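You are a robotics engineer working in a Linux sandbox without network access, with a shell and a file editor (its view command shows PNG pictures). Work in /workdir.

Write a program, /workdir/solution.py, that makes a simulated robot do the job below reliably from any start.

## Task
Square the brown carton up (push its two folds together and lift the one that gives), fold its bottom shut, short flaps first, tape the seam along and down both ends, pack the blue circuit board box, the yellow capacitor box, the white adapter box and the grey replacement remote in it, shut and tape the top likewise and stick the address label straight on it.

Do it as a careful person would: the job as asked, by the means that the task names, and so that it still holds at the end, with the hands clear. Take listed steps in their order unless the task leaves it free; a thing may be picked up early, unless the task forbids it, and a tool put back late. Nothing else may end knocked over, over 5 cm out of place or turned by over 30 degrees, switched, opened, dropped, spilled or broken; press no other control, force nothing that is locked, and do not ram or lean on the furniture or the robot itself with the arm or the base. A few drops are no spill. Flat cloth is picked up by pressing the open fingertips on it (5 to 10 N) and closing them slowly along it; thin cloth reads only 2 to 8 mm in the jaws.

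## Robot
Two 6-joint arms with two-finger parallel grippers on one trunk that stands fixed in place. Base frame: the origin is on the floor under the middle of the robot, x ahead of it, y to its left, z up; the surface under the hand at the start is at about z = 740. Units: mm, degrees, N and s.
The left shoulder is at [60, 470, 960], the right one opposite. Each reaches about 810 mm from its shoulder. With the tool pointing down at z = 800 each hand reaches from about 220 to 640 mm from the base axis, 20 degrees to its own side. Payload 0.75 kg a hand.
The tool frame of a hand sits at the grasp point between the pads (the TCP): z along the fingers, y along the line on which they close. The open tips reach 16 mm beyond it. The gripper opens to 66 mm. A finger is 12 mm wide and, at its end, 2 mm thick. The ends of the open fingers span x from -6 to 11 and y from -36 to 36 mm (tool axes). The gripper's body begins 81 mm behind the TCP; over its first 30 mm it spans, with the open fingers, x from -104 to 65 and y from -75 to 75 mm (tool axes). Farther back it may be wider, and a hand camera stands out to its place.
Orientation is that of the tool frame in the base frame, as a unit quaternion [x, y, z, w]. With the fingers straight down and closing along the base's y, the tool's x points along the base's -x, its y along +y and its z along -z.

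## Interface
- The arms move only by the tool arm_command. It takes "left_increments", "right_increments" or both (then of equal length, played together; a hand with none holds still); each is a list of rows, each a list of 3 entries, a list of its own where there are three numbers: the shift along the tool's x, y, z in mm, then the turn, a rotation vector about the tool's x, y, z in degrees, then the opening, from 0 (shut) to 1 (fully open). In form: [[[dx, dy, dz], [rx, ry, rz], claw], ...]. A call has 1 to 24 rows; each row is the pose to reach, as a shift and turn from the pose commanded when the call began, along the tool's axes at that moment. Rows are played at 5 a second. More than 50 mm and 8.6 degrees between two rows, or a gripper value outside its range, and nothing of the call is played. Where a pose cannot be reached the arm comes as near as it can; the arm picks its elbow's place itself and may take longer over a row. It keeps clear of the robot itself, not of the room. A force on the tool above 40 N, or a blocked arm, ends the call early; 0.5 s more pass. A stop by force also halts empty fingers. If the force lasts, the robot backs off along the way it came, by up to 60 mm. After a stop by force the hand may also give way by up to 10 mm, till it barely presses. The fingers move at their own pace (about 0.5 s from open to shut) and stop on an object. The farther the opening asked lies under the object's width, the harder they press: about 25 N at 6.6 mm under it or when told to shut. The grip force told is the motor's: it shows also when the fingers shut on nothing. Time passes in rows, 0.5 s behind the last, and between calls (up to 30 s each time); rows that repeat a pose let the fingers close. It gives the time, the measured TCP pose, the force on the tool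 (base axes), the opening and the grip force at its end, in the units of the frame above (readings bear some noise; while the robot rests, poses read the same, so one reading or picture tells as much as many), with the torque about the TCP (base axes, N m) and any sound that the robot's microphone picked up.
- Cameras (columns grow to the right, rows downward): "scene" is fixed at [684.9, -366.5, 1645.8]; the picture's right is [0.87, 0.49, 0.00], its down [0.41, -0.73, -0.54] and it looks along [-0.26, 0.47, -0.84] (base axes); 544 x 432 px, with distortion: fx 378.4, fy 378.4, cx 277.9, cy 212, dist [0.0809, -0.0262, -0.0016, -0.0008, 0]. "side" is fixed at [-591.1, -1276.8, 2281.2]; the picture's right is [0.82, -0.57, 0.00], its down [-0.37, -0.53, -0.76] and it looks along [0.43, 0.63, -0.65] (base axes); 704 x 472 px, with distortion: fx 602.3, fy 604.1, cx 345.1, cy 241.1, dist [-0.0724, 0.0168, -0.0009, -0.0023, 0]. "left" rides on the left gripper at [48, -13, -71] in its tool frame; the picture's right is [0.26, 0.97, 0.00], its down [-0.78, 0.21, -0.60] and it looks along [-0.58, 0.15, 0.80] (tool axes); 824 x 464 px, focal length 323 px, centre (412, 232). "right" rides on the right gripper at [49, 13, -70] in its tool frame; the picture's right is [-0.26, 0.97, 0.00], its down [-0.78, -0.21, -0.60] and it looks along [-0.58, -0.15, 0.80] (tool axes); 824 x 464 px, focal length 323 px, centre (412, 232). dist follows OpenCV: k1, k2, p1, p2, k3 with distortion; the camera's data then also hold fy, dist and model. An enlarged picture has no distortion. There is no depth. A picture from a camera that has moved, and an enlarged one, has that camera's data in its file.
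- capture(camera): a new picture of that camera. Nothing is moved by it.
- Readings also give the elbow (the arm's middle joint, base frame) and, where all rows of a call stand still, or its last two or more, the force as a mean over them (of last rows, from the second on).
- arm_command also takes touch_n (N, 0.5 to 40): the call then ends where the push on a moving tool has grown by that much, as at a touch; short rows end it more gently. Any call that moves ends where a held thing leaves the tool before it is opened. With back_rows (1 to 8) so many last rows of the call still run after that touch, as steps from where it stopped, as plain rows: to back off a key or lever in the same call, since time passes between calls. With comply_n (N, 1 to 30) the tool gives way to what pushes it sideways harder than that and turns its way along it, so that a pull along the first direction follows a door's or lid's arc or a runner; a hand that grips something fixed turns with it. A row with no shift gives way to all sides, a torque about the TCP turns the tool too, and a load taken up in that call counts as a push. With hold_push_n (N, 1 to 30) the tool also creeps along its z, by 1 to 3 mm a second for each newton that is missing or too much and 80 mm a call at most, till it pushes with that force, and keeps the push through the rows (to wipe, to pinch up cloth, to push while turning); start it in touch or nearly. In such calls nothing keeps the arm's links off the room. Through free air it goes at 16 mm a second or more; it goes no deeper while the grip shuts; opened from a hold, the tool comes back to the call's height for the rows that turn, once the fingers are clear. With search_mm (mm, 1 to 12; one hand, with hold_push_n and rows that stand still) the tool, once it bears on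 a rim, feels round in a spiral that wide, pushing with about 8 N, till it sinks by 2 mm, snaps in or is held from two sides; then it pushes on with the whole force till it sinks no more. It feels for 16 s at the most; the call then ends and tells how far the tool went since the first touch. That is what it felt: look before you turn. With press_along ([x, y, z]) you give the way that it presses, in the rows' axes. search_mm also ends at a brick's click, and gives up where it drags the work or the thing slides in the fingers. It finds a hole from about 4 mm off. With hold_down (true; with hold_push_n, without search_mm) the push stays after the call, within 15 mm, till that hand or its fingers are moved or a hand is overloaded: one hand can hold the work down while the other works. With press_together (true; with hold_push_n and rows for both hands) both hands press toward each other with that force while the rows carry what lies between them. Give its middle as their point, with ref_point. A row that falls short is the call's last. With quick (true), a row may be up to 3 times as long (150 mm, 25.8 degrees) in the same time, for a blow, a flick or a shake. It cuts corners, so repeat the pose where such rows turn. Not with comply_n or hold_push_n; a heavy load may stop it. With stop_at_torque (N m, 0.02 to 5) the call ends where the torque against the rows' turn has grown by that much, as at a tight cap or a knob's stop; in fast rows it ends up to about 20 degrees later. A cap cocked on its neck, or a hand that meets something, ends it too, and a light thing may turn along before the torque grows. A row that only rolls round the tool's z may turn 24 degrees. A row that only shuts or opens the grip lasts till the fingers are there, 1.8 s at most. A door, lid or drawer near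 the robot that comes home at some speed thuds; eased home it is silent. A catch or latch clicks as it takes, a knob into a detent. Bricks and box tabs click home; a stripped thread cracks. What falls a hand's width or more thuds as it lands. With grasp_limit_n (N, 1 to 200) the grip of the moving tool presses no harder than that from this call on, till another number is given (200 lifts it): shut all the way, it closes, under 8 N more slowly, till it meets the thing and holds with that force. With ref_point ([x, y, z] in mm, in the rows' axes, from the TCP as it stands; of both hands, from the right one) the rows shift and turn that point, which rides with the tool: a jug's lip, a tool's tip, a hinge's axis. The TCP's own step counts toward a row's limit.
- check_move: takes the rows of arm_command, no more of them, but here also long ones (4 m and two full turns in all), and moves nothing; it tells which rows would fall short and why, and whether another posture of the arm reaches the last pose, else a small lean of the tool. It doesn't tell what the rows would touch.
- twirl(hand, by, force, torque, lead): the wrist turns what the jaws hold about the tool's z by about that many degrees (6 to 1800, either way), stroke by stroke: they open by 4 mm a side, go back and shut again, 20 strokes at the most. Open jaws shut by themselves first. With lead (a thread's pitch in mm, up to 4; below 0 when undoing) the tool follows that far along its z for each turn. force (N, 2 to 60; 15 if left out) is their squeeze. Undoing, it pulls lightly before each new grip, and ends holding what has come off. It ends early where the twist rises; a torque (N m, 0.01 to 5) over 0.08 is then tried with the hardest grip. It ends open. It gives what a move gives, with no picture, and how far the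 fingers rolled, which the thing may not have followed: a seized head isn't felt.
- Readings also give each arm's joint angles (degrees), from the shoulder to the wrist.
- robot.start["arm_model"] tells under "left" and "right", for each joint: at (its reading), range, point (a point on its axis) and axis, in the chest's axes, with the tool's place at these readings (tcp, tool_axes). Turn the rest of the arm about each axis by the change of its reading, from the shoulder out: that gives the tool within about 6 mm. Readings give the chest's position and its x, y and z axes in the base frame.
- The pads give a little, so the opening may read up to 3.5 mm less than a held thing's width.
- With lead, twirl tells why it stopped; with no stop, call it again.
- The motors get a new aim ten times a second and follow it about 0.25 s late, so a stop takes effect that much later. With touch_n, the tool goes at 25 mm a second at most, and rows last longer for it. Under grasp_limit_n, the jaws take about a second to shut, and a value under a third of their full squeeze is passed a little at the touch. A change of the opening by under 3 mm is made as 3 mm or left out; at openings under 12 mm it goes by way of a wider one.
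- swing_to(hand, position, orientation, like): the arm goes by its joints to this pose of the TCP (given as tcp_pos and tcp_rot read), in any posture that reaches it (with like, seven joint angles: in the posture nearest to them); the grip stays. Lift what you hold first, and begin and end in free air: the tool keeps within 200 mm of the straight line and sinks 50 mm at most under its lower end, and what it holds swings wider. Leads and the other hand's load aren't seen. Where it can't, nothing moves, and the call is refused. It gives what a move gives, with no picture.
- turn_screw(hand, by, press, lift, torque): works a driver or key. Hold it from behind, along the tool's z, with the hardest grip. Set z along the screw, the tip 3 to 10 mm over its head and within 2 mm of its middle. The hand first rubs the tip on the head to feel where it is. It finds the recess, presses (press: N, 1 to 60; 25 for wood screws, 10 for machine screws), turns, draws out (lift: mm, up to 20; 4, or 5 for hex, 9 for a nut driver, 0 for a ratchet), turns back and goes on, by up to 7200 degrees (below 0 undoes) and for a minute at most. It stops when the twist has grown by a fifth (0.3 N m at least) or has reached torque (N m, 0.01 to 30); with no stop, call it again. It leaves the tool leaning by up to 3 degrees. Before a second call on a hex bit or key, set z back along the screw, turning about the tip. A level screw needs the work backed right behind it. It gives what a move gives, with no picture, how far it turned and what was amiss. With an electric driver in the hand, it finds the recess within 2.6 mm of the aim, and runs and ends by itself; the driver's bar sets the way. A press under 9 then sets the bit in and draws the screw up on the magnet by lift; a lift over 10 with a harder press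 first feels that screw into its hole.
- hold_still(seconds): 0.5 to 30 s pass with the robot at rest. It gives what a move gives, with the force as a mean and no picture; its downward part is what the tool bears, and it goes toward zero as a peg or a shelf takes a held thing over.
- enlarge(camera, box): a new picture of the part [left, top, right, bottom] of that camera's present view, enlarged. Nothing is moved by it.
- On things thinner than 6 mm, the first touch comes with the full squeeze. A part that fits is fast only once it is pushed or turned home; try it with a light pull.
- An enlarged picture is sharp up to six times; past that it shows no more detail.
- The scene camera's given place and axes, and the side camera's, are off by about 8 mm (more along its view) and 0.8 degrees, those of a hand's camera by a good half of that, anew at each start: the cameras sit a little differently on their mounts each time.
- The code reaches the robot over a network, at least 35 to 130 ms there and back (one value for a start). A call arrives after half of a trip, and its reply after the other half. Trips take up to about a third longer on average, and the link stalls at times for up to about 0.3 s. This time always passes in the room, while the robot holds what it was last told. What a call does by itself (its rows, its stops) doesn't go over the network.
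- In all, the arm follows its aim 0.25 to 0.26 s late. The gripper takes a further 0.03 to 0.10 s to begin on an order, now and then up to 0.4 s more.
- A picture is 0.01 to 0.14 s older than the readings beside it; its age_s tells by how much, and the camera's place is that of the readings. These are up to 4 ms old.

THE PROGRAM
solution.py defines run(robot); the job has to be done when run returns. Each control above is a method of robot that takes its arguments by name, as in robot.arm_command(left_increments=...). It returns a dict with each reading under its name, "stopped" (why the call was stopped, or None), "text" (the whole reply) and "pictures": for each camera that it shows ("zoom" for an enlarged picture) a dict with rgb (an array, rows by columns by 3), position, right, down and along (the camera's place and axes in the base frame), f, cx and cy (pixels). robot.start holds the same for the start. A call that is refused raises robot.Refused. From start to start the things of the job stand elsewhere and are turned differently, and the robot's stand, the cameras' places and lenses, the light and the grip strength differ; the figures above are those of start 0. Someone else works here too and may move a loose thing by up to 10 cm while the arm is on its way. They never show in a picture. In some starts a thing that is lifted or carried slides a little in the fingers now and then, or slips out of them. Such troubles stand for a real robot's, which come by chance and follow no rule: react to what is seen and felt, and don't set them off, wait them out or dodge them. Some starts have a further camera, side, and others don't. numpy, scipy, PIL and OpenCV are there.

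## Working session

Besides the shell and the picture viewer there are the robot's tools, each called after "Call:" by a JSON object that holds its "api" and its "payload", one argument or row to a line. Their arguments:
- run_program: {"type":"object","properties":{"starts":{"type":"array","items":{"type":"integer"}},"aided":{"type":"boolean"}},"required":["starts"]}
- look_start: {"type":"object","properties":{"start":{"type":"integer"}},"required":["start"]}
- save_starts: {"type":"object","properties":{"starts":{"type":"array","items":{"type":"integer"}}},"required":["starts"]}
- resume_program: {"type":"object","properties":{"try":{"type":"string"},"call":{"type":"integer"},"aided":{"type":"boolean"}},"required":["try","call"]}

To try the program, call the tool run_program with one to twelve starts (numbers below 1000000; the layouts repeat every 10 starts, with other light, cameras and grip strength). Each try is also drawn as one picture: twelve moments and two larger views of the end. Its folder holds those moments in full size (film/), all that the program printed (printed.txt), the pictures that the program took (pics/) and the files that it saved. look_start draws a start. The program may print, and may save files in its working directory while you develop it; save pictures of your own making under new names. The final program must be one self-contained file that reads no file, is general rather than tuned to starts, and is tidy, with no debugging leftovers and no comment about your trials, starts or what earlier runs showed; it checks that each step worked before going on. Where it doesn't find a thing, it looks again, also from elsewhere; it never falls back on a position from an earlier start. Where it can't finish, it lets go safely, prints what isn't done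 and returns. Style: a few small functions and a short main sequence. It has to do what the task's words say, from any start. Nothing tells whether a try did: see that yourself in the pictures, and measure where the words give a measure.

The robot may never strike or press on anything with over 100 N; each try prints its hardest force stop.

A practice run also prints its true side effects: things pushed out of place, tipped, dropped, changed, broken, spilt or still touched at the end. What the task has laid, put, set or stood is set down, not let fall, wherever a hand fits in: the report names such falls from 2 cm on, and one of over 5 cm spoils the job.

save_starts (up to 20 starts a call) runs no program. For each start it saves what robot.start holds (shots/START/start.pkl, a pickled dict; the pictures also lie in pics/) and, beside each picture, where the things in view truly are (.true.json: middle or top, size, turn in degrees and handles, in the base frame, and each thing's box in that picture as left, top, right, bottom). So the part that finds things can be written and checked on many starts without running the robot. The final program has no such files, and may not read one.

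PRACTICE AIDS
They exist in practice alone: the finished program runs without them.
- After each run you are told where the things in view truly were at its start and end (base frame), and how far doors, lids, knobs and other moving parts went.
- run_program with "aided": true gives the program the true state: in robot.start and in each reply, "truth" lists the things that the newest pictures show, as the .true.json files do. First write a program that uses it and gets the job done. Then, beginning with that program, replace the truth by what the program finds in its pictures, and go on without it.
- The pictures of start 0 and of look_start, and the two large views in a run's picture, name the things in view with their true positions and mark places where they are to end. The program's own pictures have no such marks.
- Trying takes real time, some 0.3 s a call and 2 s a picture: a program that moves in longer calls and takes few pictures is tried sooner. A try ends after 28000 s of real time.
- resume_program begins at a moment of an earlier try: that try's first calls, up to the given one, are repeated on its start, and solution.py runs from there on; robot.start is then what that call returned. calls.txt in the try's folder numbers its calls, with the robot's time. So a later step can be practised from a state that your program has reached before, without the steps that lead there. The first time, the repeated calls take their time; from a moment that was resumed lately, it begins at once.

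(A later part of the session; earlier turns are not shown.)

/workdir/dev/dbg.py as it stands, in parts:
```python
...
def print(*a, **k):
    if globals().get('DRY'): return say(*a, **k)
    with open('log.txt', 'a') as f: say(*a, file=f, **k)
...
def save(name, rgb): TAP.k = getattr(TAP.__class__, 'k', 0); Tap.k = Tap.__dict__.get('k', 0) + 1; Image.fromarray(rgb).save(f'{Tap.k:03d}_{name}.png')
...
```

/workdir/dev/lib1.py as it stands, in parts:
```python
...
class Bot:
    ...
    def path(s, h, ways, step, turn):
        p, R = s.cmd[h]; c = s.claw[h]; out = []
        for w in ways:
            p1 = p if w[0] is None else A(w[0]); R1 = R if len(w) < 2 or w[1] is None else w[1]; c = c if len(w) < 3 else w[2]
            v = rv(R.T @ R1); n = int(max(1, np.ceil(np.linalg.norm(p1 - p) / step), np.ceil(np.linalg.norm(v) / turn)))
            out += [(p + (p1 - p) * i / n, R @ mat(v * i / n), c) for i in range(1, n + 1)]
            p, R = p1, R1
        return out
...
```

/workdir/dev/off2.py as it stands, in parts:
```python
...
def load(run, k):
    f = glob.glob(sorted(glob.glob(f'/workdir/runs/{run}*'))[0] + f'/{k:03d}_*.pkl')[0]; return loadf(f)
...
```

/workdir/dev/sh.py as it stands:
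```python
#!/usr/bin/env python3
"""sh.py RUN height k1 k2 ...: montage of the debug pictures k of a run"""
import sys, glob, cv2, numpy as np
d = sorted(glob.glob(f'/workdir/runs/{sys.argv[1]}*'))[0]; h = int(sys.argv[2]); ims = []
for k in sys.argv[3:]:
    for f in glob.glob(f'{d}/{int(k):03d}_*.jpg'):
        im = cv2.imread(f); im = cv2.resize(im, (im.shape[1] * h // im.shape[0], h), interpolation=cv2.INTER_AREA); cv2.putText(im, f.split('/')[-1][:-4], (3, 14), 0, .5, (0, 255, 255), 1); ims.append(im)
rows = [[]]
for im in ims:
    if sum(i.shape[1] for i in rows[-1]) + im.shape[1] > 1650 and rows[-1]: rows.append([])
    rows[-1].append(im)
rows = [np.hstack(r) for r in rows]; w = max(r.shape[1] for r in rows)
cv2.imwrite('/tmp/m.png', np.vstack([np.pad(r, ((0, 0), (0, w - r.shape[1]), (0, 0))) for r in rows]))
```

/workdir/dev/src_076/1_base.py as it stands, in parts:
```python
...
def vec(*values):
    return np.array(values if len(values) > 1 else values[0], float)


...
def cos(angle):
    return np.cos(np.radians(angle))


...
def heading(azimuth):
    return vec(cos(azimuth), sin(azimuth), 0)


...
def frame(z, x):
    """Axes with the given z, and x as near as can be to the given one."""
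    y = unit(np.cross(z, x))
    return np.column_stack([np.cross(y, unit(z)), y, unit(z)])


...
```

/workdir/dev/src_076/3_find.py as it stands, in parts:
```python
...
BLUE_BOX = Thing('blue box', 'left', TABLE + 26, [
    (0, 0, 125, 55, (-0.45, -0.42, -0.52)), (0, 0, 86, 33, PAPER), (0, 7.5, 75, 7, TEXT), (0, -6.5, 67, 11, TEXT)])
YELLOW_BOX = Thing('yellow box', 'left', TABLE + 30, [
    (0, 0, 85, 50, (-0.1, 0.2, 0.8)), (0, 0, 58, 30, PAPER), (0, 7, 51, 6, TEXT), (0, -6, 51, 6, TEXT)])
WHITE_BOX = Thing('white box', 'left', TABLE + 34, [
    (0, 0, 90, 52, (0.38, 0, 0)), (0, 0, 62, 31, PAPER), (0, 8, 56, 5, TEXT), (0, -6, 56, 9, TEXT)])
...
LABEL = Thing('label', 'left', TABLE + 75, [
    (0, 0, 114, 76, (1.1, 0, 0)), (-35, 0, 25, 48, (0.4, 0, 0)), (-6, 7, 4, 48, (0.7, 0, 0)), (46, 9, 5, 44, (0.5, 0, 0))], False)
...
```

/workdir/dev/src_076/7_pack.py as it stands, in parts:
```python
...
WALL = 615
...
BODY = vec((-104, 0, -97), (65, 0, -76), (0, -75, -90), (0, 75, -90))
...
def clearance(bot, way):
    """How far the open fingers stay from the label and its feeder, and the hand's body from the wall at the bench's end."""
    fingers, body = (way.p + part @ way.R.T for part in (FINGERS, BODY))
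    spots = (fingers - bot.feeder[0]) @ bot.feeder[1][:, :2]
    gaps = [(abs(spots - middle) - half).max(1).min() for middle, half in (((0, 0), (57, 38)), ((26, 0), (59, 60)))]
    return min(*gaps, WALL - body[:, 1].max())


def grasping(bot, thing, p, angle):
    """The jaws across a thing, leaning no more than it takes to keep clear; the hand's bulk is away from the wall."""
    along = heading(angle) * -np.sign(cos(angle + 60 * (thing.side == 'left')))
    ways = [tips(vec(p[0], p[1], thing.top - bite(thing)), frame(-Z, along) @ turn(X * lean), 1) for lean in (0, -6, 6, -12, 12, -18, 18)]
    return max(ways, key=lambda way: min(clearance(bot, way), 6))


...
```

View /tmp/m.png

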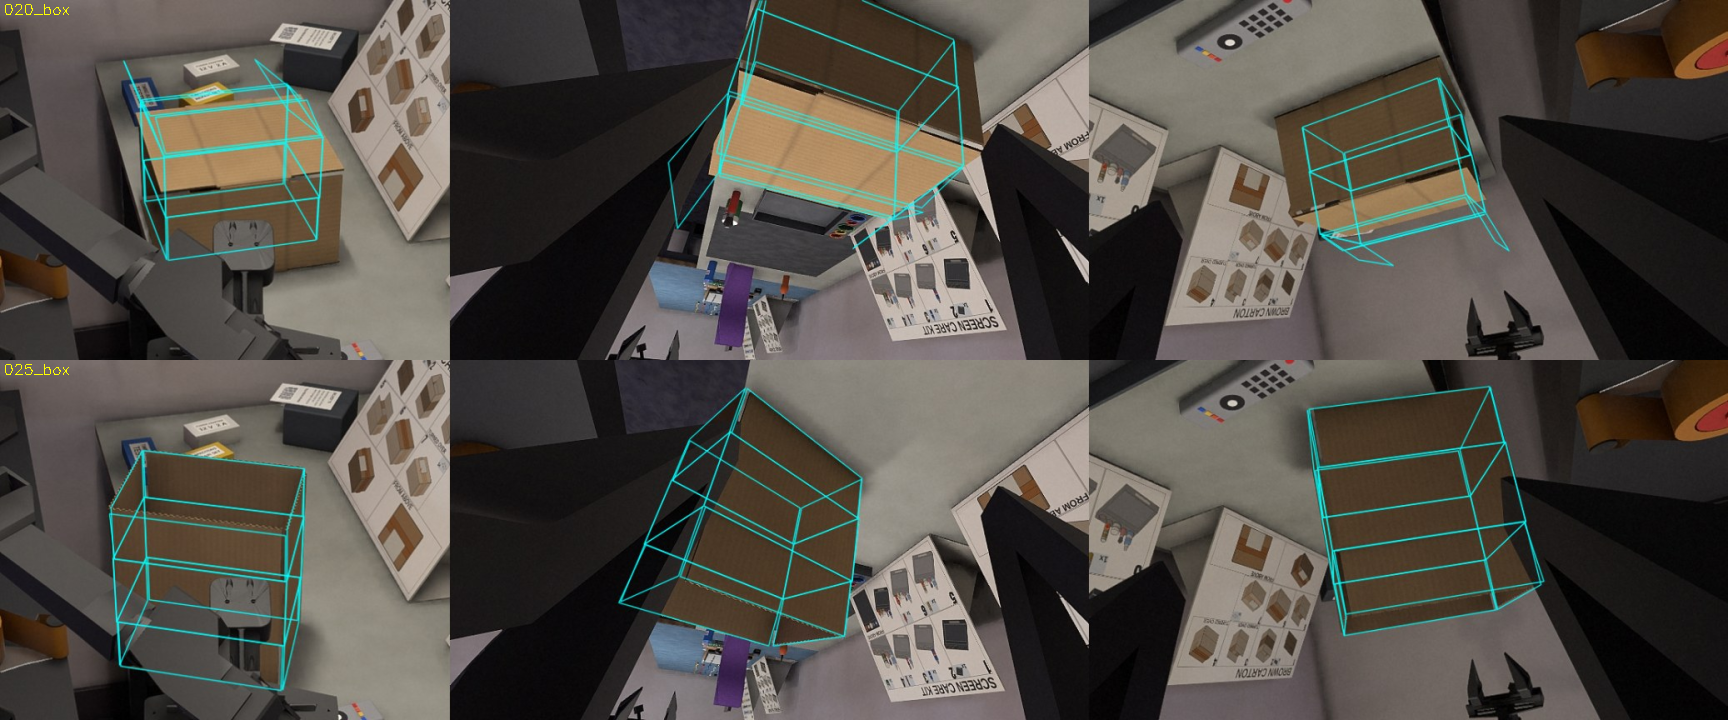

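```bash
cd /workdir/dev && sed -n '/^-- 6/,/^-- 7/p' ../runs/076_start43/log.txt | grep -vE "gun|held|mishap" | cut -c1-170 | head -70
```

```text
-- 6 shut_and_tape
26 505s box [383.5 -76.5 -26.6  89.5   1.2   7.9  -0.4   1.4] q0.95 3 | c[ 343 -147  866]y-26t90 w89
27 544s box [401.2 -64.6 -26.3  89.8   1.7   8.2  -1.4   1.5] q0.95 3 | c[ 362 -134  866]y-25t90 w89
28 570s ends l:e[-3 -2  3]F[0 1 3]w0 r:e[ 2 -3 -2]F[-13  -6   3]w0  c[ 366 -137  866]y-21t90 lb136 rb153 w92
29 679s box [401.2 -63.9 -22.4  89.9  81.7  80.6  -2.    1.3] q0.96 3 | c[ 366 -135  866]y-21t90 lb87 rb93 w89
30 704s both l:e[8 6 7]F[ 4  2 20]w0 r:e[-6 -1 -6]F[-3 -3  8]w0  c[ 352 -160  862]y-23t89 bb37 fb90 rb93 w88 lb90 ft19 bt-13
31 748s box [388.  -85.8 -22.7  89.   80.3  78.5  22.9  59.4] q0.93 3 | c[ 350 -164  866]y-21t90 bb19 fb53 rb93 w88 lb89 ft9
32 784s box [406.  -59.2 -25.6  88.6  93.   75.   21.8  58.6] q0.94 3 | c[ 364 -133  866]y-25t90 bb19 w88 rb93 lb88 fb53 ft7
33 812s one l:e[ 1  0 -2]F[ 3 -3 15]w0 r:e[ 0  1 -3]F[-7 -4  1]w0  c[ 365 -128  866]y-26t90 bb90 fb53 w89 lb90 rb93 ft7
34 816s behind l:e[ 1  0 -2]F[ 3 -2 17]w0 r:e[ 1 -1 -3]F[8 5 0]w0  c[ 365 -128  866]y-26t90 bb90 fb53 w89 lb91 rb93 ft7
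35 820s both l:e[ 0  0 -2]F[ 2 -2 16]w0 r:e[ 0  0 -3]F[3 1 9]w0  c[ 365 -128  866]y-26t90 bb90 fb90 w89 rb93 lb91 ft8
36 863s box [405.5 -57.8 -28.   90.4  83.9  85.9  55.9  55.2] q0.92 3 | c[ 364 -130  866]y-26t90 bb53 fb53 w89 rb93 lb88 ft9
37 881s straddle l:e[ 3  5 -2]F[ 0 -5 28]w44  c[ 360 -140  863]y-26t89 lb89 w88 bb80 fb82 rb93 ft16
39 900s lift l:e[ 3  5 -3]F[ 0 -1 25]w45 ROLLER[-154 -194  -32] lean90 tilt90 yaw147 c[ 359 -140  864]y-26t89 lb89 red ta[  18 -180  890]y20.0t0 w88 bb80 fb83 rb93
42 918s near l:e[ 3  5 -2]F[ 0  1 24]w45 r:e[ 0  1 -2]F[ 8  5 -1]w22 ROLLER[144  11 -55] lean12 tilt-1 yaw-3 c[ 359 -139  864]y-26t89 lb89 w88 bb81 fb84 rb93
43 924s far l:e[ 2  5 -3]F[ 2  0 23]w45 r:e[-1  3  4]F[11  4  1]w23 ROLLER[121  16   0] lean20 tilt-1 yaw-1 c[ 359 -139  864]y-26t89 lb90 w88 bb81 fb84 rb93
45 927s corner l:e[ 3  5 -3]F[ 0  2 24]w45 r:e[  7  -6 -22]F[-3 -7 -8]w22 ROLLER[127  -1 -12] lean19 tilt2 yaw-1 c[ 359 -139  864]y-26t89 lb90 w88 bb81 fb84 rb93
46 931s along l:e[-2  3 -3]F[-5  1 24]w45 r:e[ 19 -13 -22]F[19  2  1]w27 ROLLER[127 -13   3] lean32 tilt12 yaw10 c[ 352 -142  864]y-27t89 lb90 w88 bb81 fb84 rb93 bt-4
TXT 956.7 heard: snap
49 962s edge l:e[  1  10 -31]F[2 2 1]w0 r:e[ 1 -1  3]F[ 0 -1  6]w23 ROLLER[  1 -93   5] lean56 tilt-1 yaw-36 c[284  -2 868]y2t90 w87 rb92 lb89 bb48 fb55 ft8
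50 964s touch l:e[  1  10 -31]F[1 2 3]w0 r:e[  1  -1 -11]F[-3  9 -3]w22 ROLLER[ -37 -121  -29] lean40 tilt7 yaw-47 c[284  -2 868]y2t90 w87 rb92 lb89 fb55 bb48 ft8
51 965s press l:e[  1  10 -32]F[2 2 2]w0 r:e[ 10  -4 -12]F[ 1 -1 -2]w22 ROLLER[ -18 -135  -16] lean47 tilt6 yaw-48 c[284  -2 868]y2t90 w87 rb92 lb89 fb55 bb48 ft8
52 967s down l:e[  1  10 -32]F[2 2 3]w0 r:e[11 -7 -9]F[-2  1  2]w22 ROLLER[ -14 -137  -38] lean48 tilt6 yaw-48 c[284  -2 868]y2t90 w87 lb89 rb92 fb55 bb48 ft8
53 975s cut l:e[  1  10 -33]F[1 2 3]w0 r:e[  4  -2 -14]F[ 1 11 -3]w22 ROLLER[ -30 -129  -51] lean5 tilt16 yaw-41 c[284  -1 868]y2t90 w87 fb55 rb92 bb48 lb89 ft8
55 998s laid l:e[ 1 -1  8]F[ 2 -2 -2]w0  c[302   5 866]y3t90 red ta[  14 -180  864]y20.0t1 rb92 fb52 w87 bb48 lb89 ft8
57 1018s box [304.3  84.7   2.5  88.1  85.2 107.2  51.7  55.2] q0.88 3 | c[302   5 866]y3t90 bb48 w87 rb92 fb52 lb89
tape [-2.8 -1.2 -0.8  0.8]
58 1018s tape [0.] q0.00 1 | 
tape [-0.5 -0.4  0.   0.5]
59 1028s tape [0.] q0.00 1 | 
TXT 1034.4 right hand out of reach, approached as far as the arm can: row 2 (row 2: the arm is stretched; short by 5.0 mm and 0.0 degrees)
tape [0.2 0.3 0.5 1.5]
60 1034s tape [0.] q0.00 1 | 
TXT 1042.8 right hand out of reach, approached as far as the arm can: row 1 (row 1: the arm is stretched; short by 12.0 mm and 0.0 degrees)
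RAISE the tape is not seen all along the seam and down both ends ['_run_module_as_main', '_run_code', 'shut_and_tape']
shut_and_tape: the tape is not seen all along the seam and down both ends
WITHDRAW 1047.0 
62 1058s box [304.7  82.8   3.7  86.9  84.4  85.   50.4  55.1] q0.88 3 | c[302   5 866]y3t90 bb48 w87 rb92 fb52 lb89
63 1099s box [405.  -62.6 -27.1  89.9  85.1  85.9  50.2  54.4] q0.92 3 | c[ 364 -134  866]y-25t90 bb48 w88 lb88 rb92 fb52 ft9
64 1119s straddle l:e[ 3  5 -1]F[-2 -1 27]w44  c[ 359 -145  863]y-25t89 lb89 w88 bb80 fb82 rb92 ft16
66 1139s lift l:e[ 3  5 -3]F[-2 -1 26]w44 ROLLER[-164 -186  -33] lean89 tilt89 yaw93 c[ 359 -145  863]y-25t89 lb90 red ta[  13 -179  890]y21.0t1 w88 bb81 fb83 rb92
69 1157s near l:e[ 3  5 -3]F[-2  1 24]w45 r:e[0 0 1]F[-2 -2 -9]w22 ROLLER[142  12 -50] lean12 tilt-1 yaw-4 c[ 359 -145  864]y-25t89 lb90 w88 bb82 fb84 rb92
70 1163s far l:e[ 3  5 -3]F[-1  1 24]w45 r:e[-1  4  4]F[14  6  1]w23 ROLLER[123  15   0] lean20 tilt-1 yaw-1 c[ 359 -144  864]y-25t89 lb90 w88 bb82 fb84 rb92
72 1166s corner l:e[ 3  5 -3]F[-3  1 25]w45 r:e[  7  -6 -16]F[-3 -6 -5]w22 ROLLER[127  -1  -6] lean19 tilt2 yaw-2 c[ 359 -144  864]y-25t89 lb90 w88 bb82 fb84 rb92
73 1170s along l:e[ 1  4 -4]F[-4  2 24]w45 r:e[ 22 -15 -21]F[19  5  2]w26 ROLLER[125 -15   3] lean31 tilt11 yaw9 c[ 354 -146  864]y-26t89 lb90 w88 bb83 fb85 rb92
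TXT 1195.8 heard: snap
76 1201s edge l:e[  2  10 -35]F[2 2 0]w0 r:e[ 0 -1  1]F[-1  0  8]w23 ROLLER[ 12 -92   7] lean60 tilt-4 yaw-32 c[285   3 869]y3t90 w87 rb92 lb89 fb56 bb52 ft8
77 1203s touch l:e[  4  11 -35]F[4 1 1]w0 r:e[-3  1  2]F[-6  9  6]w23 ROLLER[ 15 -97   2] lean59 tilt-4 yaw-33 c[286   4 869]y3t90 w87 rb92 lb89 fb56 bb52 ft7
78 1204s press l:e[  4  11 -36]F[1 1 2]w0 r:e[  8  -2 -15]F[ 0  2 -2]w22 ROLLER[   6 -120  -24] lean53 tilt1 yaw-37 c[285   6 869]y2t90 w87 lb89 rb92 fb55 bb52 ft8
79 1206s down l:e[  4  11 -36]F[1 2 2]w0 r:e[12 -4 -8]F[-2  0  4]w22 ROLLER[  10 -133  -36] lean55 tilt2 yaw-40 c[285   6 869]y2t90 lb89 w87 fb55 rb92 bb52 ft8
80 1215s cut l:e[  3  10 -37]F[1 2 1]w0 r:e[  5  -1 -19]F[ 2 10 -3]w22 ROLLER[ -14 -126  -64] lean10 tilt10 yaw-39 c[284   6 869]y3t90 w87 fb54 rb92 bb52 lb89 ft8
82 1236s laid l:e[3 0 4]F[ 5 -4 -1]w0  c[303  14 866]y3t90 red ta[  14 -181  864]y20.0t1 rb92 fb53 w87 bb52 lb89 ft8
84 1257s box [306.5  97.1   1.6  89.6  91.3 103.7  56.2  80.8] q0.89 3 | c[303  14 866]y3t90 bb52 w87 rb92 fb53 lb89
tape [-1.4 -1.  -0.6  0.3]
85 1257s tape [0.] q0.00 1 | 
tape [-0.8 -0.6 -0.4 -0.1]
86 1266s tape [0.] q0.00 1 | 
tape [ 1.4  2.8  6.6 27.1]
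87 1272s tape [0.] q0.00 1 | 
RAISE the tape is not seen all along the seam and down both ends ['_run_module_as_main', '_run_code', 'shut_and_tape']
shut_and_tape: the tape is not seen all along the seam and down both ends
WITHDRAW 1287.1 
89 1298s box [305.9  92.2   3.8  86.8  84.4  83.6  55.5  56.1] q0.88 3 | c[303  14 866]y3t90 bb52 w87 rb92 fb53 lb89
90 1340s box [404.6 -63.  -26.8  89.2  90.3  90.9  55.3  55.1] q0.92 3 | c[ 364 -134  866]y-25t90 bb52 w88 lb89 rb92 fb52 ft8
91 1359s straddle l:e[ 1  4 -7]F[ 1 -4 21]w45  c[ 361 -140  865]y-25t89 lb90 w88 bb90 fb90 rb92 ft12
93 1377s lift l:e[ 1  3 -7]F[ 1 -3 24]w45 ROLLER[-164 -194  -31] lean90 tilt90 yaw-121 c[ 361 -140  865]y-25t89 lb90 w87 red ta[  12 -180  891]y20.0t0 bb90 fb90 rb92
96 1395s near l:e[ 1  4 -7]F[ 1 -1 22]w45 r:e[ 0  0 -1]F[-2 -1 -3]w22 ROLLER[143   6 -55] lean11 tilt-1 yaw-3 c[ 361 -140  865]y-25t89 lb90 w87 bb90 fb90 rb92
97 1400s far l:e[ 0  3 -7]F[ 0 -2 22]w45 r:e[1 3 0]F[12  3 -1]w23 ROLLER[124  14  -3] lean20 tilt-2 yaw-3 c[ 360 -141  865]y-25t89 lb90 w87 bb90 fb90 rb92
99 1403s corner l:e[ 1  3 -7]F[ 3 -2 21]w45 r:e[-2  1  1]F[-1 -2 10]w22 ROLLER[109   4   7] lean16 tilt-0 yaw-3 c[ 361 -140  865]y-25t89 lb90 w87 bb90 fb90 rb92
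100 1408s along l:e[ 1  3 -7]F[ 1 -1 22]w45 r:e[ 0 -2  1]F[ 8  5 11]w22 ROLLER[45  5  7] lean15 tilt-0 yaw-2 c[ 361 -140  865]y-25t89 lb91 w87 bb90 fb90 rb92
```

```bash
cd /workdir/dev && for d in ../runs/07[56]_*; do sed -n '/^-- 6/,/^-- 7/p' $d/log.txt | grep -E " (straddle|corner) " | sed -E "s/^[0-9]+ [0-9]+s //; s/l:e.*r:e/r:e/; s/F\[[^]]*\]w[0-9]+//g; s/ (lb|rb|w)[0-9]+//g; s/ +/ /g; s/c\[ ?[0-9]+ -?[0-9]+ /z/; s/ tilt.*//" | paste - - | sed "s/^/$(basename $d | sed s/start//) /"; done | cut -c1-150; ./sh.py 076_start43 400 37 45 91 > /dev/null
```

```text
075_21 straddle l:e[-2 2 -4] z866]y-25t90 fb90 bb90	corner r:e[ 0 3 -3] ROLLER[111 2 11] lean21
075_26 straddle l:e[ 0 4 -5] z866]y-22t90 fb90 bb90	corner r:e[ 2 3 -8] ROLLER[111 -2 14] lean21
075_28 straddle l:e[ 0 3 -5] z866]y-23t90 fb90 bb90 ft3	corner r:e[ 2 2 -8] ROLLER[114 1 10] lean22
075_31 straddle l:e[ 1 3 -4] z866]y-22t90 fb90 bb90	corner r:e[ 0 5 -7] ROLLER[112 6 14] lean21
075_32 straddle l:e[ 2 4 -6] z866]y-21t90 bb90 fb90	corner r:e[ 2 4 -5] ROLLER[112 7 16] lean22
075_33 straddle l:e[ 1 3 -7] z866]y-25t90 fb90 bb90	corner r:e[ 0 3 -4] ROLLER[110 -5 11] lean21
075_34 straddle l:e[ 0 4 -4] z866]y-21t90 bb90 fb90	corner r:e[ 0 3 -7] ROLLER[110 5 9] lean22
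075_35 straddle l:e[-1 3 -4] z866]y-25t90 bb90 fb90	corner r:e[ 0 3 -4] ROLLER[103 -7 8] lean20
075_37 straddle l:e[ 0 5 -7] z866]y-23t90 bb90 fb90	corner r:e[-2 3 -5] ROLLER[106 -2 9] lean21
076_33 straddle l:e[ 1 4 -7] z866]y-24t90 fb90 bb90	corner r:e[ 0 -1 -2] ROLLER[109 -5 7] lean16
076_39 straddle l:e[ 1 6 -8] z866]y-25t90 bb90 fb90	corner r:e[ 1 -1 -5] ROLLER[107 1 7] lean16
076_40 straddle l:e[ 1 5 -6] z866]y-25t90 bb90 fb90	corner r:e[ 0 -1 -3] ROLLER[106 -4 7] lean15
076_42 straddle l:e[ 0 3 -5] z866]y-24t90 fb90 bb90	corner r:e[-1 1 -1] ROLLER[102 0 7] lean15
076_43 straddle l:e[ 3 5 -2] z863]y-26t89 bb80 fb82 ft16	corner r:e[ 7 -6 -22] ROLLER[127 -1 -12] lean19
076_43 straddle l:e[ 3 5 -1] z863]y-25t89 bb80 fb82 ft16	corner r:e[ 7 -6 -16] ROLLER[127 -1 -6] lean19
076_43 straddle l:e[ 1 4 -7] z865]y-25t89 bb90 fb90 ft12	corner r:e[-2 1 1] ROLLER[109 4 7] lean16
076_44 straddle l:e[ 0 4 -5] z866]y-21t90 bb90 fb90 ft3	corner r:e[-1 0 -4] ROLLER[98 4 7] lean15
076_45 straddle l:e[-2 3 -4] z866]y-23t90 bb90 fb90 ft3	corner r:e[-2 0 -2] ROLLER[106 -3 6] lean17
076_46 straddle l:e[ 2 4 -6] z866]y-22t90 fb90 bb90	corner r:e[0 1 0] ROLLER[103 2 7] lean16
076_47 straddle l:e[ 0 3 -6] z866]y-26t90 fb90 bb90	corner r:e[-3 0 -2] ROLLER[103 1 7] lean15
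076_48 straddle l:e[ 0 4 -5] z866]y-23t90 fb90 bb90	corner r:e[-1 0 -2] ROLLER[103 -6 7] lean16
076_49 straddle l:e[ 1 5 -7] z866]y-24t90 bb90 fb90	corner r:e[-2 -1 -2] ROLLER[105 -2 7] lean16
```

View /tmp/m.png

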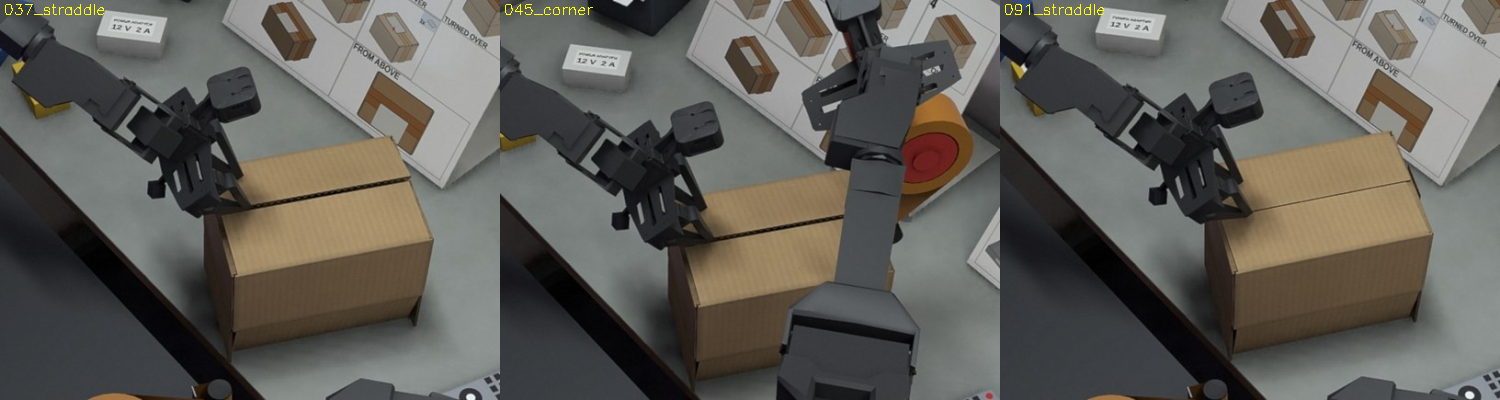

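```bash
cd /workdir/dev && sed -n '/^-- 12/,$p' ../runs/076_start44/log.txt | sed -E 's/ (blue c|yellow|grey r|addres)\[[^]]*\]y[^ ]*//g; s/ (bt|ft|lt|rt|bb|fb|lb|rb|w)-?[0-9]+//g' | cut -c1-170 | head -24; echo; sed -n '/^-- 10/,/^-- 13/p' ../runs/076_start40/log.txt | sed -E 's/ (bt|ft|lt|rt|bb|fb|lb|rb|w)-?[0-9]+//g' | grep -B6 -A3 STOP | cut -c1-230
```

```text
-- 12 pack
85 1247s box [381.9  30.3 -19.4  91.3 -36.7 -34.  -42.7 -46. ] q0.86 3 | c[358 -38 792]y161t90
86 1255s white box_r200 [494.5 502.7 774.7 272.1] q0.80 1 | white [491 510 757]y-87.0t0
87 1255s white box_r200 [493.9 502.1 776.1 272. ] q0.93 1 | white [491 510 757]y-87.0t0
88 1255s white box_r200 [478.2 498.4 786.6 271.9] q0.69 1 | white [491 510 757]y-87.0t0
89 1270s white box_r110 [494.7 500.6 771.3 272.1] q0.70 1 | white [491 510 757]y-87.0t0
90 1275s white box_r110 [494.5 503.1 774.1 272.1] q0.59 1 | white [491 510 757]y-87.0t0
91 1281s white box_r110 [546.2 434.9 774.5 306.3] q0.31 1 | white [414 566 757]y-90.0t0
92 1285s white box_r110 [418.1 558.7 774.  269.6] q0.39 1 | white [414 566 757]y-90.0t0
93 1291s white box_r110 [600.3 566.6 774.  213.4] q0.65 1 | white [414 566 757]y-90.0t0
94 1296s white box_r110 [575.5 557.2 792.7 216.8] q0.59 1 | white [414 566 757]y-90.0t0
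95 1306s white box_r200 [418.  558.1 776.1 269.9] q0.76 1 | white [414 566 757]y-90.0t0
96 1306s white box_r200 [417.8 557.3 776.6  89.6] q0.91 1 | white [414 566 757]y-90.0t0
97 1306s white box_r200 [408.4 549.5 789.6 269.7] q0.71 1 | white [414 566 757]y-90.0t0
STOP 1319.1 stopped in row 5 (left hand): the force on the tool passed its limit at 40 N (the readings are from after the stop); the commanded
RAISE stopped in row 5 (left hand): the force on the tool passed its limit at 40 N (the readings are from after the stop) ['pick', 'reach_for', 'travel', 'go', 'move']
pack: stopped in row 5 (left hand): the force on the tool passed its limit at 40 N (the readings are from after the stop)
WITHDRAW 1319.1 
98 1319s mishap l:e[0 0 0]F[10  1  2]w66  white [414 566 757]y-90.0t0 label [660 487 777]y-58.0t0
99 1331s box [382.2  30.9 -20.   91.7 -37.3 -33.9 -44.1 -44.7] q0.86 3 | c[358 -38 792]y161t90
100 1339s white box_r200 [417.5 558.4 775.5 270.1] q0.77 1 | white [414 566 757]y-90.0t0
101 1339s white box_r200 [417.1 557.2 776.  269.9] q0.89 1 | white [414 566 757]y-90.0t0
102 1339s white box_r200 [402.4 549.9 789.1 269.6] q0.69 1 | white [414 566 757]y-90.0t0
STOP 1352.6 stopped in row 9 (left hand): the force on the tool passed its limit at 54 N (the readings are from after the stop); the commanded

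88 1254s white box_r200 [510.1 408.6 775.4 261.9] q0.76 1 | white [517 406 757]y-98.0t0
89 1254s white box_r200 [510.4 408.  775.4 261.8] q0.88 1 | white [517 406 757]y-98.0t0
90 1254s white box_r200 [514.6 405.7 786.2  83.1] q0.68 1 | white [517 406 757]y-98.0t0
91 1269s white box_r110 [511.1 406.8 772.6 261.9] q0.71 1 | white [517 406 757]y-98.0t0
92 1274s white box_r110 [510.4 409.1 774.7 262. ] q0.62 1 | white [517 406 757]y-98.0t0
93 1280s white box_r110 [510.3 408.8 774.5 262.2] q0.62 1 | white [517 406 757]y-98.0t0
STOP 1284.2 stopped in row 5 (left hand): the force on the tool passed its limit at 52 N (the readings are from after the stop); the commanded
RAISE stopped in row 5 (left hand): the force on the tool passed its limit at 52 N (the readings are from after the stop) ['pack', 'pick', 'reach_for', 'go', 'move']
pack: stopped in row 5 (left hand): the force on the tool passed its limit at 52 N (the readings are from after the stop)
WITHDRAW 1284.2 
--
99 1313s white box_r200 [510.  408.7 775.7 261.8] q0.76 1 | white [517 406 757]y-98.0t0
100 1313s white box_r200 [510.4 408.2 775.2 261.9] q0.89 1 | white [517 406 757]y-98.0t0
101 1313s white box_r200 [513.2 405.7 787.5 263.5] q0.68 1 | white [517 406 757]y-98.0t0
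102 1328s white box_r110 [511.  407.1 772.3 261.9] q0.72 1 | white [517 406 757]y-98.0t0
103 1333s white box_r110 [510.6 408.8 774.8 262.2] q0.62 1 | white [517 406 757]y-98.0t0
104 1339s white box_r110 [510.7 408.7 774.5 262.3] q0.61 1 | white [517 406 757]y-98.0t0
STOP 1343.0 stopped in row 5 (left hand): the force on the tool passed its limit at 47 N (the readings are from after the stop); the commanded
RAISE stopped in row 5 (left hand): the force on the tool passed its limit at 47 N (the readings are from after the stop) ['pack', 'pick', 'reach_for', 'go', 'move']
pack: stopped in row 5 (left hand): the force on the tool passed its limit at 47 N (the readings are from after the stop)
WITHDRAW 1343.0 
```

```bash
cd /workdir/dev && sed -n '/^-- 12/,/^-- 13/p' ../runs/076_start47/log.txt | sed -E 's/ (blue c|yellow|grey r|addres)\[[^]]*\]y[^ ]*//g; s/ (bt|ft|lt|rt|bb|fb|lb|rb|w)-?[0-9]+//g' | grep -v r200 | cut -c1-150 | head -40; for s in 39 45 49; do sed -n '/^-- 14/,/^-- 15/p' ../runs/076_start$s/log.txt | grep -A12 " along " | grep -vE "held|gun|laid| box" | sed -E "s/l:e.*r:e/r:e/; s/ c\[.*//" | cut -c1-120; sed -n '/^-- 14/,/^-- 15/p' ../runs/076_start$s/log.txt | grep "^tape" | tr '\n' ' '; echo; done
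```

```text
-- 12 pack
84 1182s box [387.3  26.6 -19.8  93.  -32.1 -34.1 -41.6 -43.9] q0.85 3 | c[362 -49 792]y160t90
88 1205s white box_r110 [534.2 426.9 772.2 243. ] q0.75 1 | white [535 427 757]y-117.0t0
89 1210s white box_r110 [443.7 473.5 773.8 354.1] q0.32 1 | white [537 510 757]y-117.0t0
90 1215s white box_r110 [535.9 509.5 772.9  63.6] q0.53 1 | white [537 510 757]y-117.0t0
91 1219s white box_r110 [389.2 472.2 795.5 353.8] q0.57 1 | white [537 510 757]y-117.0t0
95 1246s white box_r110 [537.  509.8 772.9 243.3] q0.72 1 | white [537 510 757]y-117.0t0
96 1251s white box_r110 [537.  510.  774.2 243.3] q0.67 1 | white [537 510 757]y-117.0t0
97 1256s white box_r110 [537.1 510.5 774.7 243.1] q0.61 1 | white [537 510 757]y-117.0t0
98 1261s grasp l:e[ 0 -1 -1]F[-6  0  2]w56  white [535 511 757]y-118.0t0
99 1270s white box_r110 [535.2 511.1 775.   62.8] q0.84 1 | white [535 511 757]y-118.0t0
100 1274s white box_r110 [534.8 511.1 775.2 242.5] q0.74 1 | white [535 511 757]y-118.0t0
101 1280s white box_r110 [519.8 482.1 774.6 241.3] q0.52 1 | white [535 511 757]y-118.0t0
102 1284s white box_r110 [534.7 510.9 775.2 242.6] q0.74 1 | white [535 511 757]y-118.0t0
103 1290s grasp l:e[ 2 -1  1]F[-6 -1  3]w56  white [535 511 757]y-118.0t0
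104 1303s white box_r110 [662.1 289.6 792.  175.5] q0.54 1 | white [535 511 757]y-118.0t0
108 1327s white box_r110 [535.1 511.3 772.5 242.7] q0.72 1 | white [535 511 757]y-118.0t0
109 1331s white box_r110 [534.7 512.  774.5 242.5] q0.67 1 | white [535 511 757]y-118.0t0
110 1336s white box_r110 [534.7 511.7 774.5 242.5] q0.61 1 | white [535 511 757]y-118.0t0
111 1341s grasp l:e[ 1 -2  0]F[-7 -1  3]w57  white [534 512 757]y-118.0t0
112 1350s white box_r110 [533.8 512.2 775.2 242.4] q0.84 1 | white [534 512 757]y-118.0t0
113 1355s white box_r110 [533.4 512.3 775.1 241.9] q0.74 1 | white [534 512 757]y-118.0t0
114 1360s white box_r110 [533.3 511.2 774.7 242.1] q0.55 1 | white [534 512 757]y-118.0t0
115 1365s white box_r110 [533.6 512.1 775.7 242. ] q0.72 1 | white [534 512 757]y-118.0t0
116 1371s grasp l:e[ 2 -2  0]F[-6 -1  3]w56  white [534 512 757]y-118.0t0
117 1380s white box_r110 [542.4 509.8 783.8 242.7] q0.56 1 | white [534 512 757]y-118.0t0
121 1409s white box_r110 [410.9 590.7 793.4 180.9] q0.55 1 | white [534 512 757]y-118.0t0
125 1432s white box_r110 [502.5 -94.5 790.4 271.5] q0.60 1 | white [534 512 757]y-118.0t0
129 1455s white box_r110 [534.4 512.  772.6 242.2] q0.72 1 | white [534 512 757]y-118.0t0
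130 1461s white box_r110 [534.1 512.9 774.7 242. ] q0.67 1 | white [534 512 757]y-118.0t0
131 1466s white box_r110 [534.1 512.4 774.5 241.9] q0.61 1 | white [534 512 757]y-118.0t0
132 1470s grasp l:e[1 0 0]F[-7 -2  3]w56  white [534 512 757]y-118.0t0
133 1479s white box_r110 [533.1 513.  774.8 241.9] q0.84 1 | white [533 512 757]y-118.0t0
134 1484s white box_r110 [532.6 512.5 775.2 241.8] q0.73 1 | white [533 512 757]y-118.0t0
135 1489s white box_r110 [532.6 511.6 775.  241.9] q0.54 1 | white [533 512 757]y-118.0t0
136 1494s white box_r110 [532.9 512.6 775.  241.8] q0.74 1 | white [533 512 757]y-118.0t0
137 1500s grasp l:e[ 1 -1  1]F[-6 -1  4]w56  white [533 513 757]y-119.0t0
138 1509s white box_r110 [541.5 510.7 782.7  61.3] q0.53 1 | white [533 513 757]y-119.0t0
142 1536s white box_r110 [532.7 513.6 772.  241.5] q0.72 1 | white [533 513 757]y-119.0t0
143 1541s white box_r110 [532.6 514.4 774.8 241.4] q0.67 1 | white [533 513 757]y-119.0t0
130 1750s along r:e[ 1 -3 -1]F[6 5 7]w22 ROLLER[37 -7  7] lean16 tilt-0 yaw-3
133 1781s edge r:e[0 0 0]F[ 2 -9 -4]w22 ROLLER[-138   -1  -14] lean56 tilt0 yaw2
134 1782s touch r:e[-2  0 -7]F[-3 11 -7]w22 ROLLER[-128   -2  -22] lean56 tilt1 yaw3
135 1784s press r:e[ 1  0 -3]F[-4 -5 -3]w24 ROLLER[-129   -2  -24] lean54 tilt-1 yaw0
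136 1786s down r:e[1 0 0]F[-6  3 -1]w24 ROLLER[-129   -2  -52] lean54 tilt-3 yaw-1
TXT 1791.6 heard: snap, rip
137 1794s cut r:e[0 1 2]F[-2  9 -2]w24 ROLLER[-150   -2  -51] lean13 tilt-1 yaw-1
TXT 1797.0 heard: snap
tape [20.7 21.  21.2 22. ] tape [16.9 17.7 18.6 19.2] tape [10.7 10.9 11.2 11.7] 
125 1760s along r:e[ 0 -1  3]F[ 7  6 11]w22 ROLLER[ 42 -10   6] lean17 tilt2 yaw-0
128 1792s edge r:e[ 0 -1 -4]F[ 0  0 -9]w22 ROLLER[-130   -4  -19] lean58 tilt-0 yaw-1
129 1793s touch r:e[-5  1 -3]F[-5 13 -6]w22 ROLLER[-128   -3  -24] lean56 tilt-1 yaw-2
130 1794s press r:e[-1  0 -1]F[-5 -6 -2]w24 ROLLER[-130   -4  -29] lean53 tilt-3 yaw-4
131 1796s down r:e[-3  0  2]F[-8  6  0]w24 ROLLER[-129   -4  -53] lean54 tilt-3 yaw-4
TXT 1802.1 heard: snap, rip, snap
132 1804s cut r:e[-3  2  8]F[-2 11  0]w24 ROLLER[-149    3  -50] lean14 tilt-1 yaw-5
tape [18.2 18.5 18.8 19.9] tape [12.3 13.9 16.1 18.3] tape [10.7 11.1 11.4 11.9] 
123 1738s along r:e[ 0 -1  1]F[7 3 7]w22 ROLLER[39 -3  7] lean16 tilt0 yaw0
126 1769s edge r:e[ 0  0 -2]F[ 0  4 -6]w22 ROLLER[-132   -3  -14] lean57 tilt1 yaw0
127 1770s touch r:e[-4  2 -6]F[-4 12 -7]w22 ROLLER[-129   -2  -23] lean56 tilt1 yaw1
128 1771s press r:e[-1  2 -3]F[-6 -4 -3]w23 ROLLER[-128    1  -25] lean54 tilt1 yaw2
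129 1774s down r:e[-1  2 -2]F[-8  4  0]w23 ROLLER[-129    2  -51] lean54 tilt-0 yaw1
TXT 1779.3 heard: snap, rip, snap, rip, snap, rip, snap
130 1782s cut r:e[-2  2  5]F[-4  9 -2]w23 ROLLER[-145    3  -48] lean15 tilt-0 yaw2
tape [13.9 14.3 16.2 20. ] tape [16.9 17.  17.2 17.7] tape [11.  11.3 11.7 12.3] 
```

```bash
cd /workdir/dev && grep -E "label_r60|mishap" ../runs/076_start40/log.txt | cut -c1-100 | head -5; sed -n '/^-- 12/,/^-- 13/p' ../runs/076_start40/log.txt | tail -9 | sed -E 's/ (bt|ft|lt|rt|bb|fb|lb|rb|w)-?[0-9]+ //g' | cut -c1-140; grep -o "label \[[^]]*\]y[^ ]*" ../runs/076_start40/log.txt | sort | uniq -c; ./sh.py 076_start40 430 93 94 > /dev/null
```

```text
63 1082s label_r60 [593.6 459.9 820.8   5.1] q0.90 1 | addres[603 458 815]y-85.0t0 label [629 460 77
94 1284s mishap l:e[0 0 0]F[-6 -1  7]w64  c[362 -48 792]y159t90 blue c[384  27 757]y-111.0t0 yellow[
105 1343s mishap l:e[0 0 0]F[-5  0  6]w64  c[362 -48 792]y159t90 blue c[384  27 757]y-111.0t0 yellow
171 2059s label_r60 [593.4 459.9 821.1   5.1] q0.90 1 | addres[603 458 815]y-85.0t0 label [629 460 7
176 2151s label_r60 [458.8  89.2 849.7   0.5] q0.72 1 | addres[465  85 845]y-90.0t0
111 1372s white box_r200 [510.4 408.  775.1 261.9] q0.90 1 | white [517 406 757]y-98.0t0
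112 1372s white box_r200 [513.2 405.8 787.5 263.4] q0.67 1 | white [517 406 757]y-98.0t0
113 1387s white box_r110 [511.1 407.  772.5 261.9] q0.71 1 | white [517 406 757]y-98.0t0
114 1393s white box_r110 [510.6 409.  774.8 262.1] q0.61 1 | white [517 406 757]y-98.0t0
115 1398s white box_r110 [510.4 408.5 774.4 262.1] q0.62 1 | white [517 406 757]y-98.0t0
116 1403s grasp l:e[ 1 -4 -1]F[-9 -2  6]w54  c[362 -48 792]y159t90 white [516 406 757]y-99.0t0bb90lb90
117 1405s white box_r25 [491.9 414.9 843.  263.4] q0.33 1 | white [496 414 828]y-98.0t1
118 1428s down l:e[4 0 3]F[ 1 -1 11]w53  c[362 -48 792]y159t90 blue c[384  27 757]y-111.0t0 yellow[451   2 762]y-110.0t0 white [326  57 774]
-- 13 pack
      8 label [629 460 777]y-85.0t0
```

View /tmp/m.png

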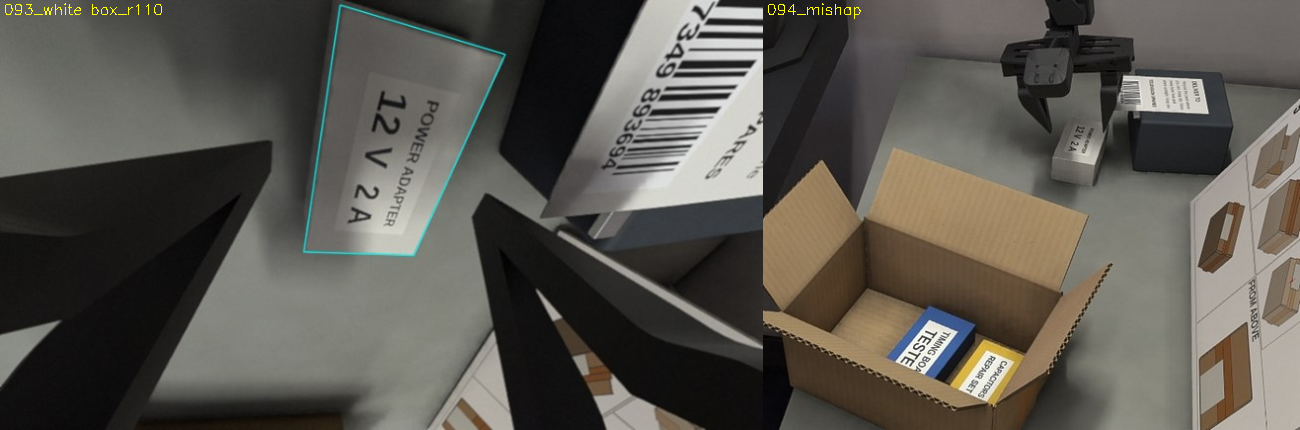

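```bash
cd /workdir/dev && python3 - <<'E'
import json,glob
for f in glob.glob('/workdir/shots/0/pics/*scene.true.json'):
    for t in json.load(open(f))['things']:
        if 'label' in t['name'] or 'box' in t['name']: print({k:v for k,v in t.items() if k in('name','centre','size','yaw')})
E
cat > t15.py <<'E'
from off2 import *
import re
class B: pass
T={t.name:t for t in (BLUE_BOX,YELLOW_BOX,WHITE_BOX)}
cases=[]
for d in sorted(glob.glob('/workdir/runs/07[356]_*')):
    b=B(); last=None
    for l in open(d+'/log.txt'):
        m=re.match(r'\d+ \d+s (.*)_r(\d+) \[(.*?)\] q([\d.]+)',l)
        if m:
            v=vec([float(x) for x in m[3].split()])
            if m[1]=='label' and m[2]=='60' and not hasattr(b,'feeder') and float(m[4])>.72: b.feeder=vec(*v[:2],(2*v[2]+LABEL.top)/3),frame(Z,heading(v[3])*np.sign(cos(v[3])))
            if m[1] in T and m[2] in('110','200','60') and float(m[4])>.5 and (m[2]!='200' or float(m[4])>.75): last=T[m[1]],v
        if last and (' grasp ' in l or l.startswith('STOP')) and hasattr(b,'feeder'):
            cases.append((os.path.basename(d),b.feeder,last[0].name,last[1],l.split()[-1] if 0 else 'STOP' if l.startswith('STOP') else re.search(r'w(\d+)',l)[0])); last=None
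pickle.dump(cases,open('cases.pkl','wb'))
seen_=set()
for d,b.feeder,n,v,o in cases:
    w=grasping(b,T[n],v[:3],v[3]); c=clearance(b,w)
    if (c<5.9 or o=='STOP') and (d,n,o) not in seen_: seen_.add((d,n,o)); print(d,n,v.round(),o,'clear',round(c),'lean',round(np.degrees(np.arccos(-w.R[2,2]))), 'wall' if WALL-(w.p+BODY@w.R.T)[:,1].max()<=c else '')
print(len(cases))
E
python3 t15.py
```

```text
{'name': 'blue circuit board box', 'centre': [421.0, 536.0, 753.0], 'size': [125.0, 55.0, 26.0], 'yaw': 1.0}
{'name': 'yellow capacitor box', 'centre': [404.0, 434.0, 755.0], 'size': [85.0, 50.0, 30.0], 'yaw': -85.0}
{'name': 'white adapter box', 'centre': [517.0, 406.0, 757.0], 'size': [90.0, 52.0, 34.0], 'yaw': -98.0}
{'name': 'address label', 'centre': [603.0, 457.0, 815.0], 'size': [76.0, 114.0, 0.0], 'yaw': -85.0}
{'name': 'label feeder', 'centre': [629.0, 460.0, 777.0], 'size': [120.0, 118.0, 75.0], 'yaw': -85.0}
073_start30 white box [513. 405. 774. 262.] w54 clear 2 lean 12 
075_start26 white box [558. 496. 773. 280.] w56 clear 5 lean 18 
076_start40 white box [510. 409. 774. 262.] STOP clear 2 lean 12 
076_start40 white box [510. 408. 774. 262.] w54 clear 2 lean 12 
076_start44 white box [418. 557. 777.  90.] STOP clear -7 lean 18 wall
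076_start46 white box [557. 495. 773. 279.] w56 clear 5 lean 18 
076_start47 white box [537. 510. 775. 243.] w56 clear 5 lean 18 
105
```

```bash
cd /workdir/dev && python3 - <<'E'
import glob,re
from PIL import Image
ims=[]
for s in (39,45,49,46):
    d=f'/workdir/runs/076_start{s}'
    f=sorted(glob.glob(d+'/*_tape.jpg'))[-2]; im=Image.open(f); ims.append(im.resize((im.width*330//im.height,330)))
W=sum(i.width for i in ims); o=Image.new('RGB',(W,330)); x=0
for i in ims: o.paste(i,(x,0)); x+=i.width
o.save('/tmp/m.png'); print(o.size)
E
for d in ../runs/076_*; do grep -hE "_r25 " $d/log.txt | sed -E 's/.* ([a-z]+)( box)?_r25.* q([0-9.]+).*/\1\3/' | tr '\n' ' '; echo; done | paste - -; python3 -c "
import json;print(json.load(open('/workdir/runs/076_start41/pics/000_scene.json')))" | cut -c1-300
```

```text
(2340, 330)
box0.53 box0.72 box0.33 remote0.44 	box0.58 box0.72 box0.33 remote0.53 
box0.59 box0.75 box0.33 remote0.54 	
box0.56 box0.74 box0.24 remote0.50 	box0.58 box0.75 box0.39 remote0.48 
box0.60 box0.74 	box0.42 box0.73 box0.44 remote0.54 
box0.55 box0.76 box0.44 remote0.52 	box0.64 box0.75 box0.38 remote0.59 
box0.56 box0.77 box0.32 remote0.52 	box0.57 box0.73 box0.35 remote0.60 
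{'position': [115.5, -1292.7, 1734.0], 'right': [0.9781, -0.2081, 0.0], 'down': [-0.1088, -0.5116, -0.8523], 'along': [0.1773, 0.8336, -0.5231], 'f': 581.5, 'cx': 277.9, 'cy': 212.0, 'fy': 581.6, 'dist': [0.0809, -0.0262, -0.0016, -0.0008, 0], 'model': 'radial', 'age_s': 0.054}
```

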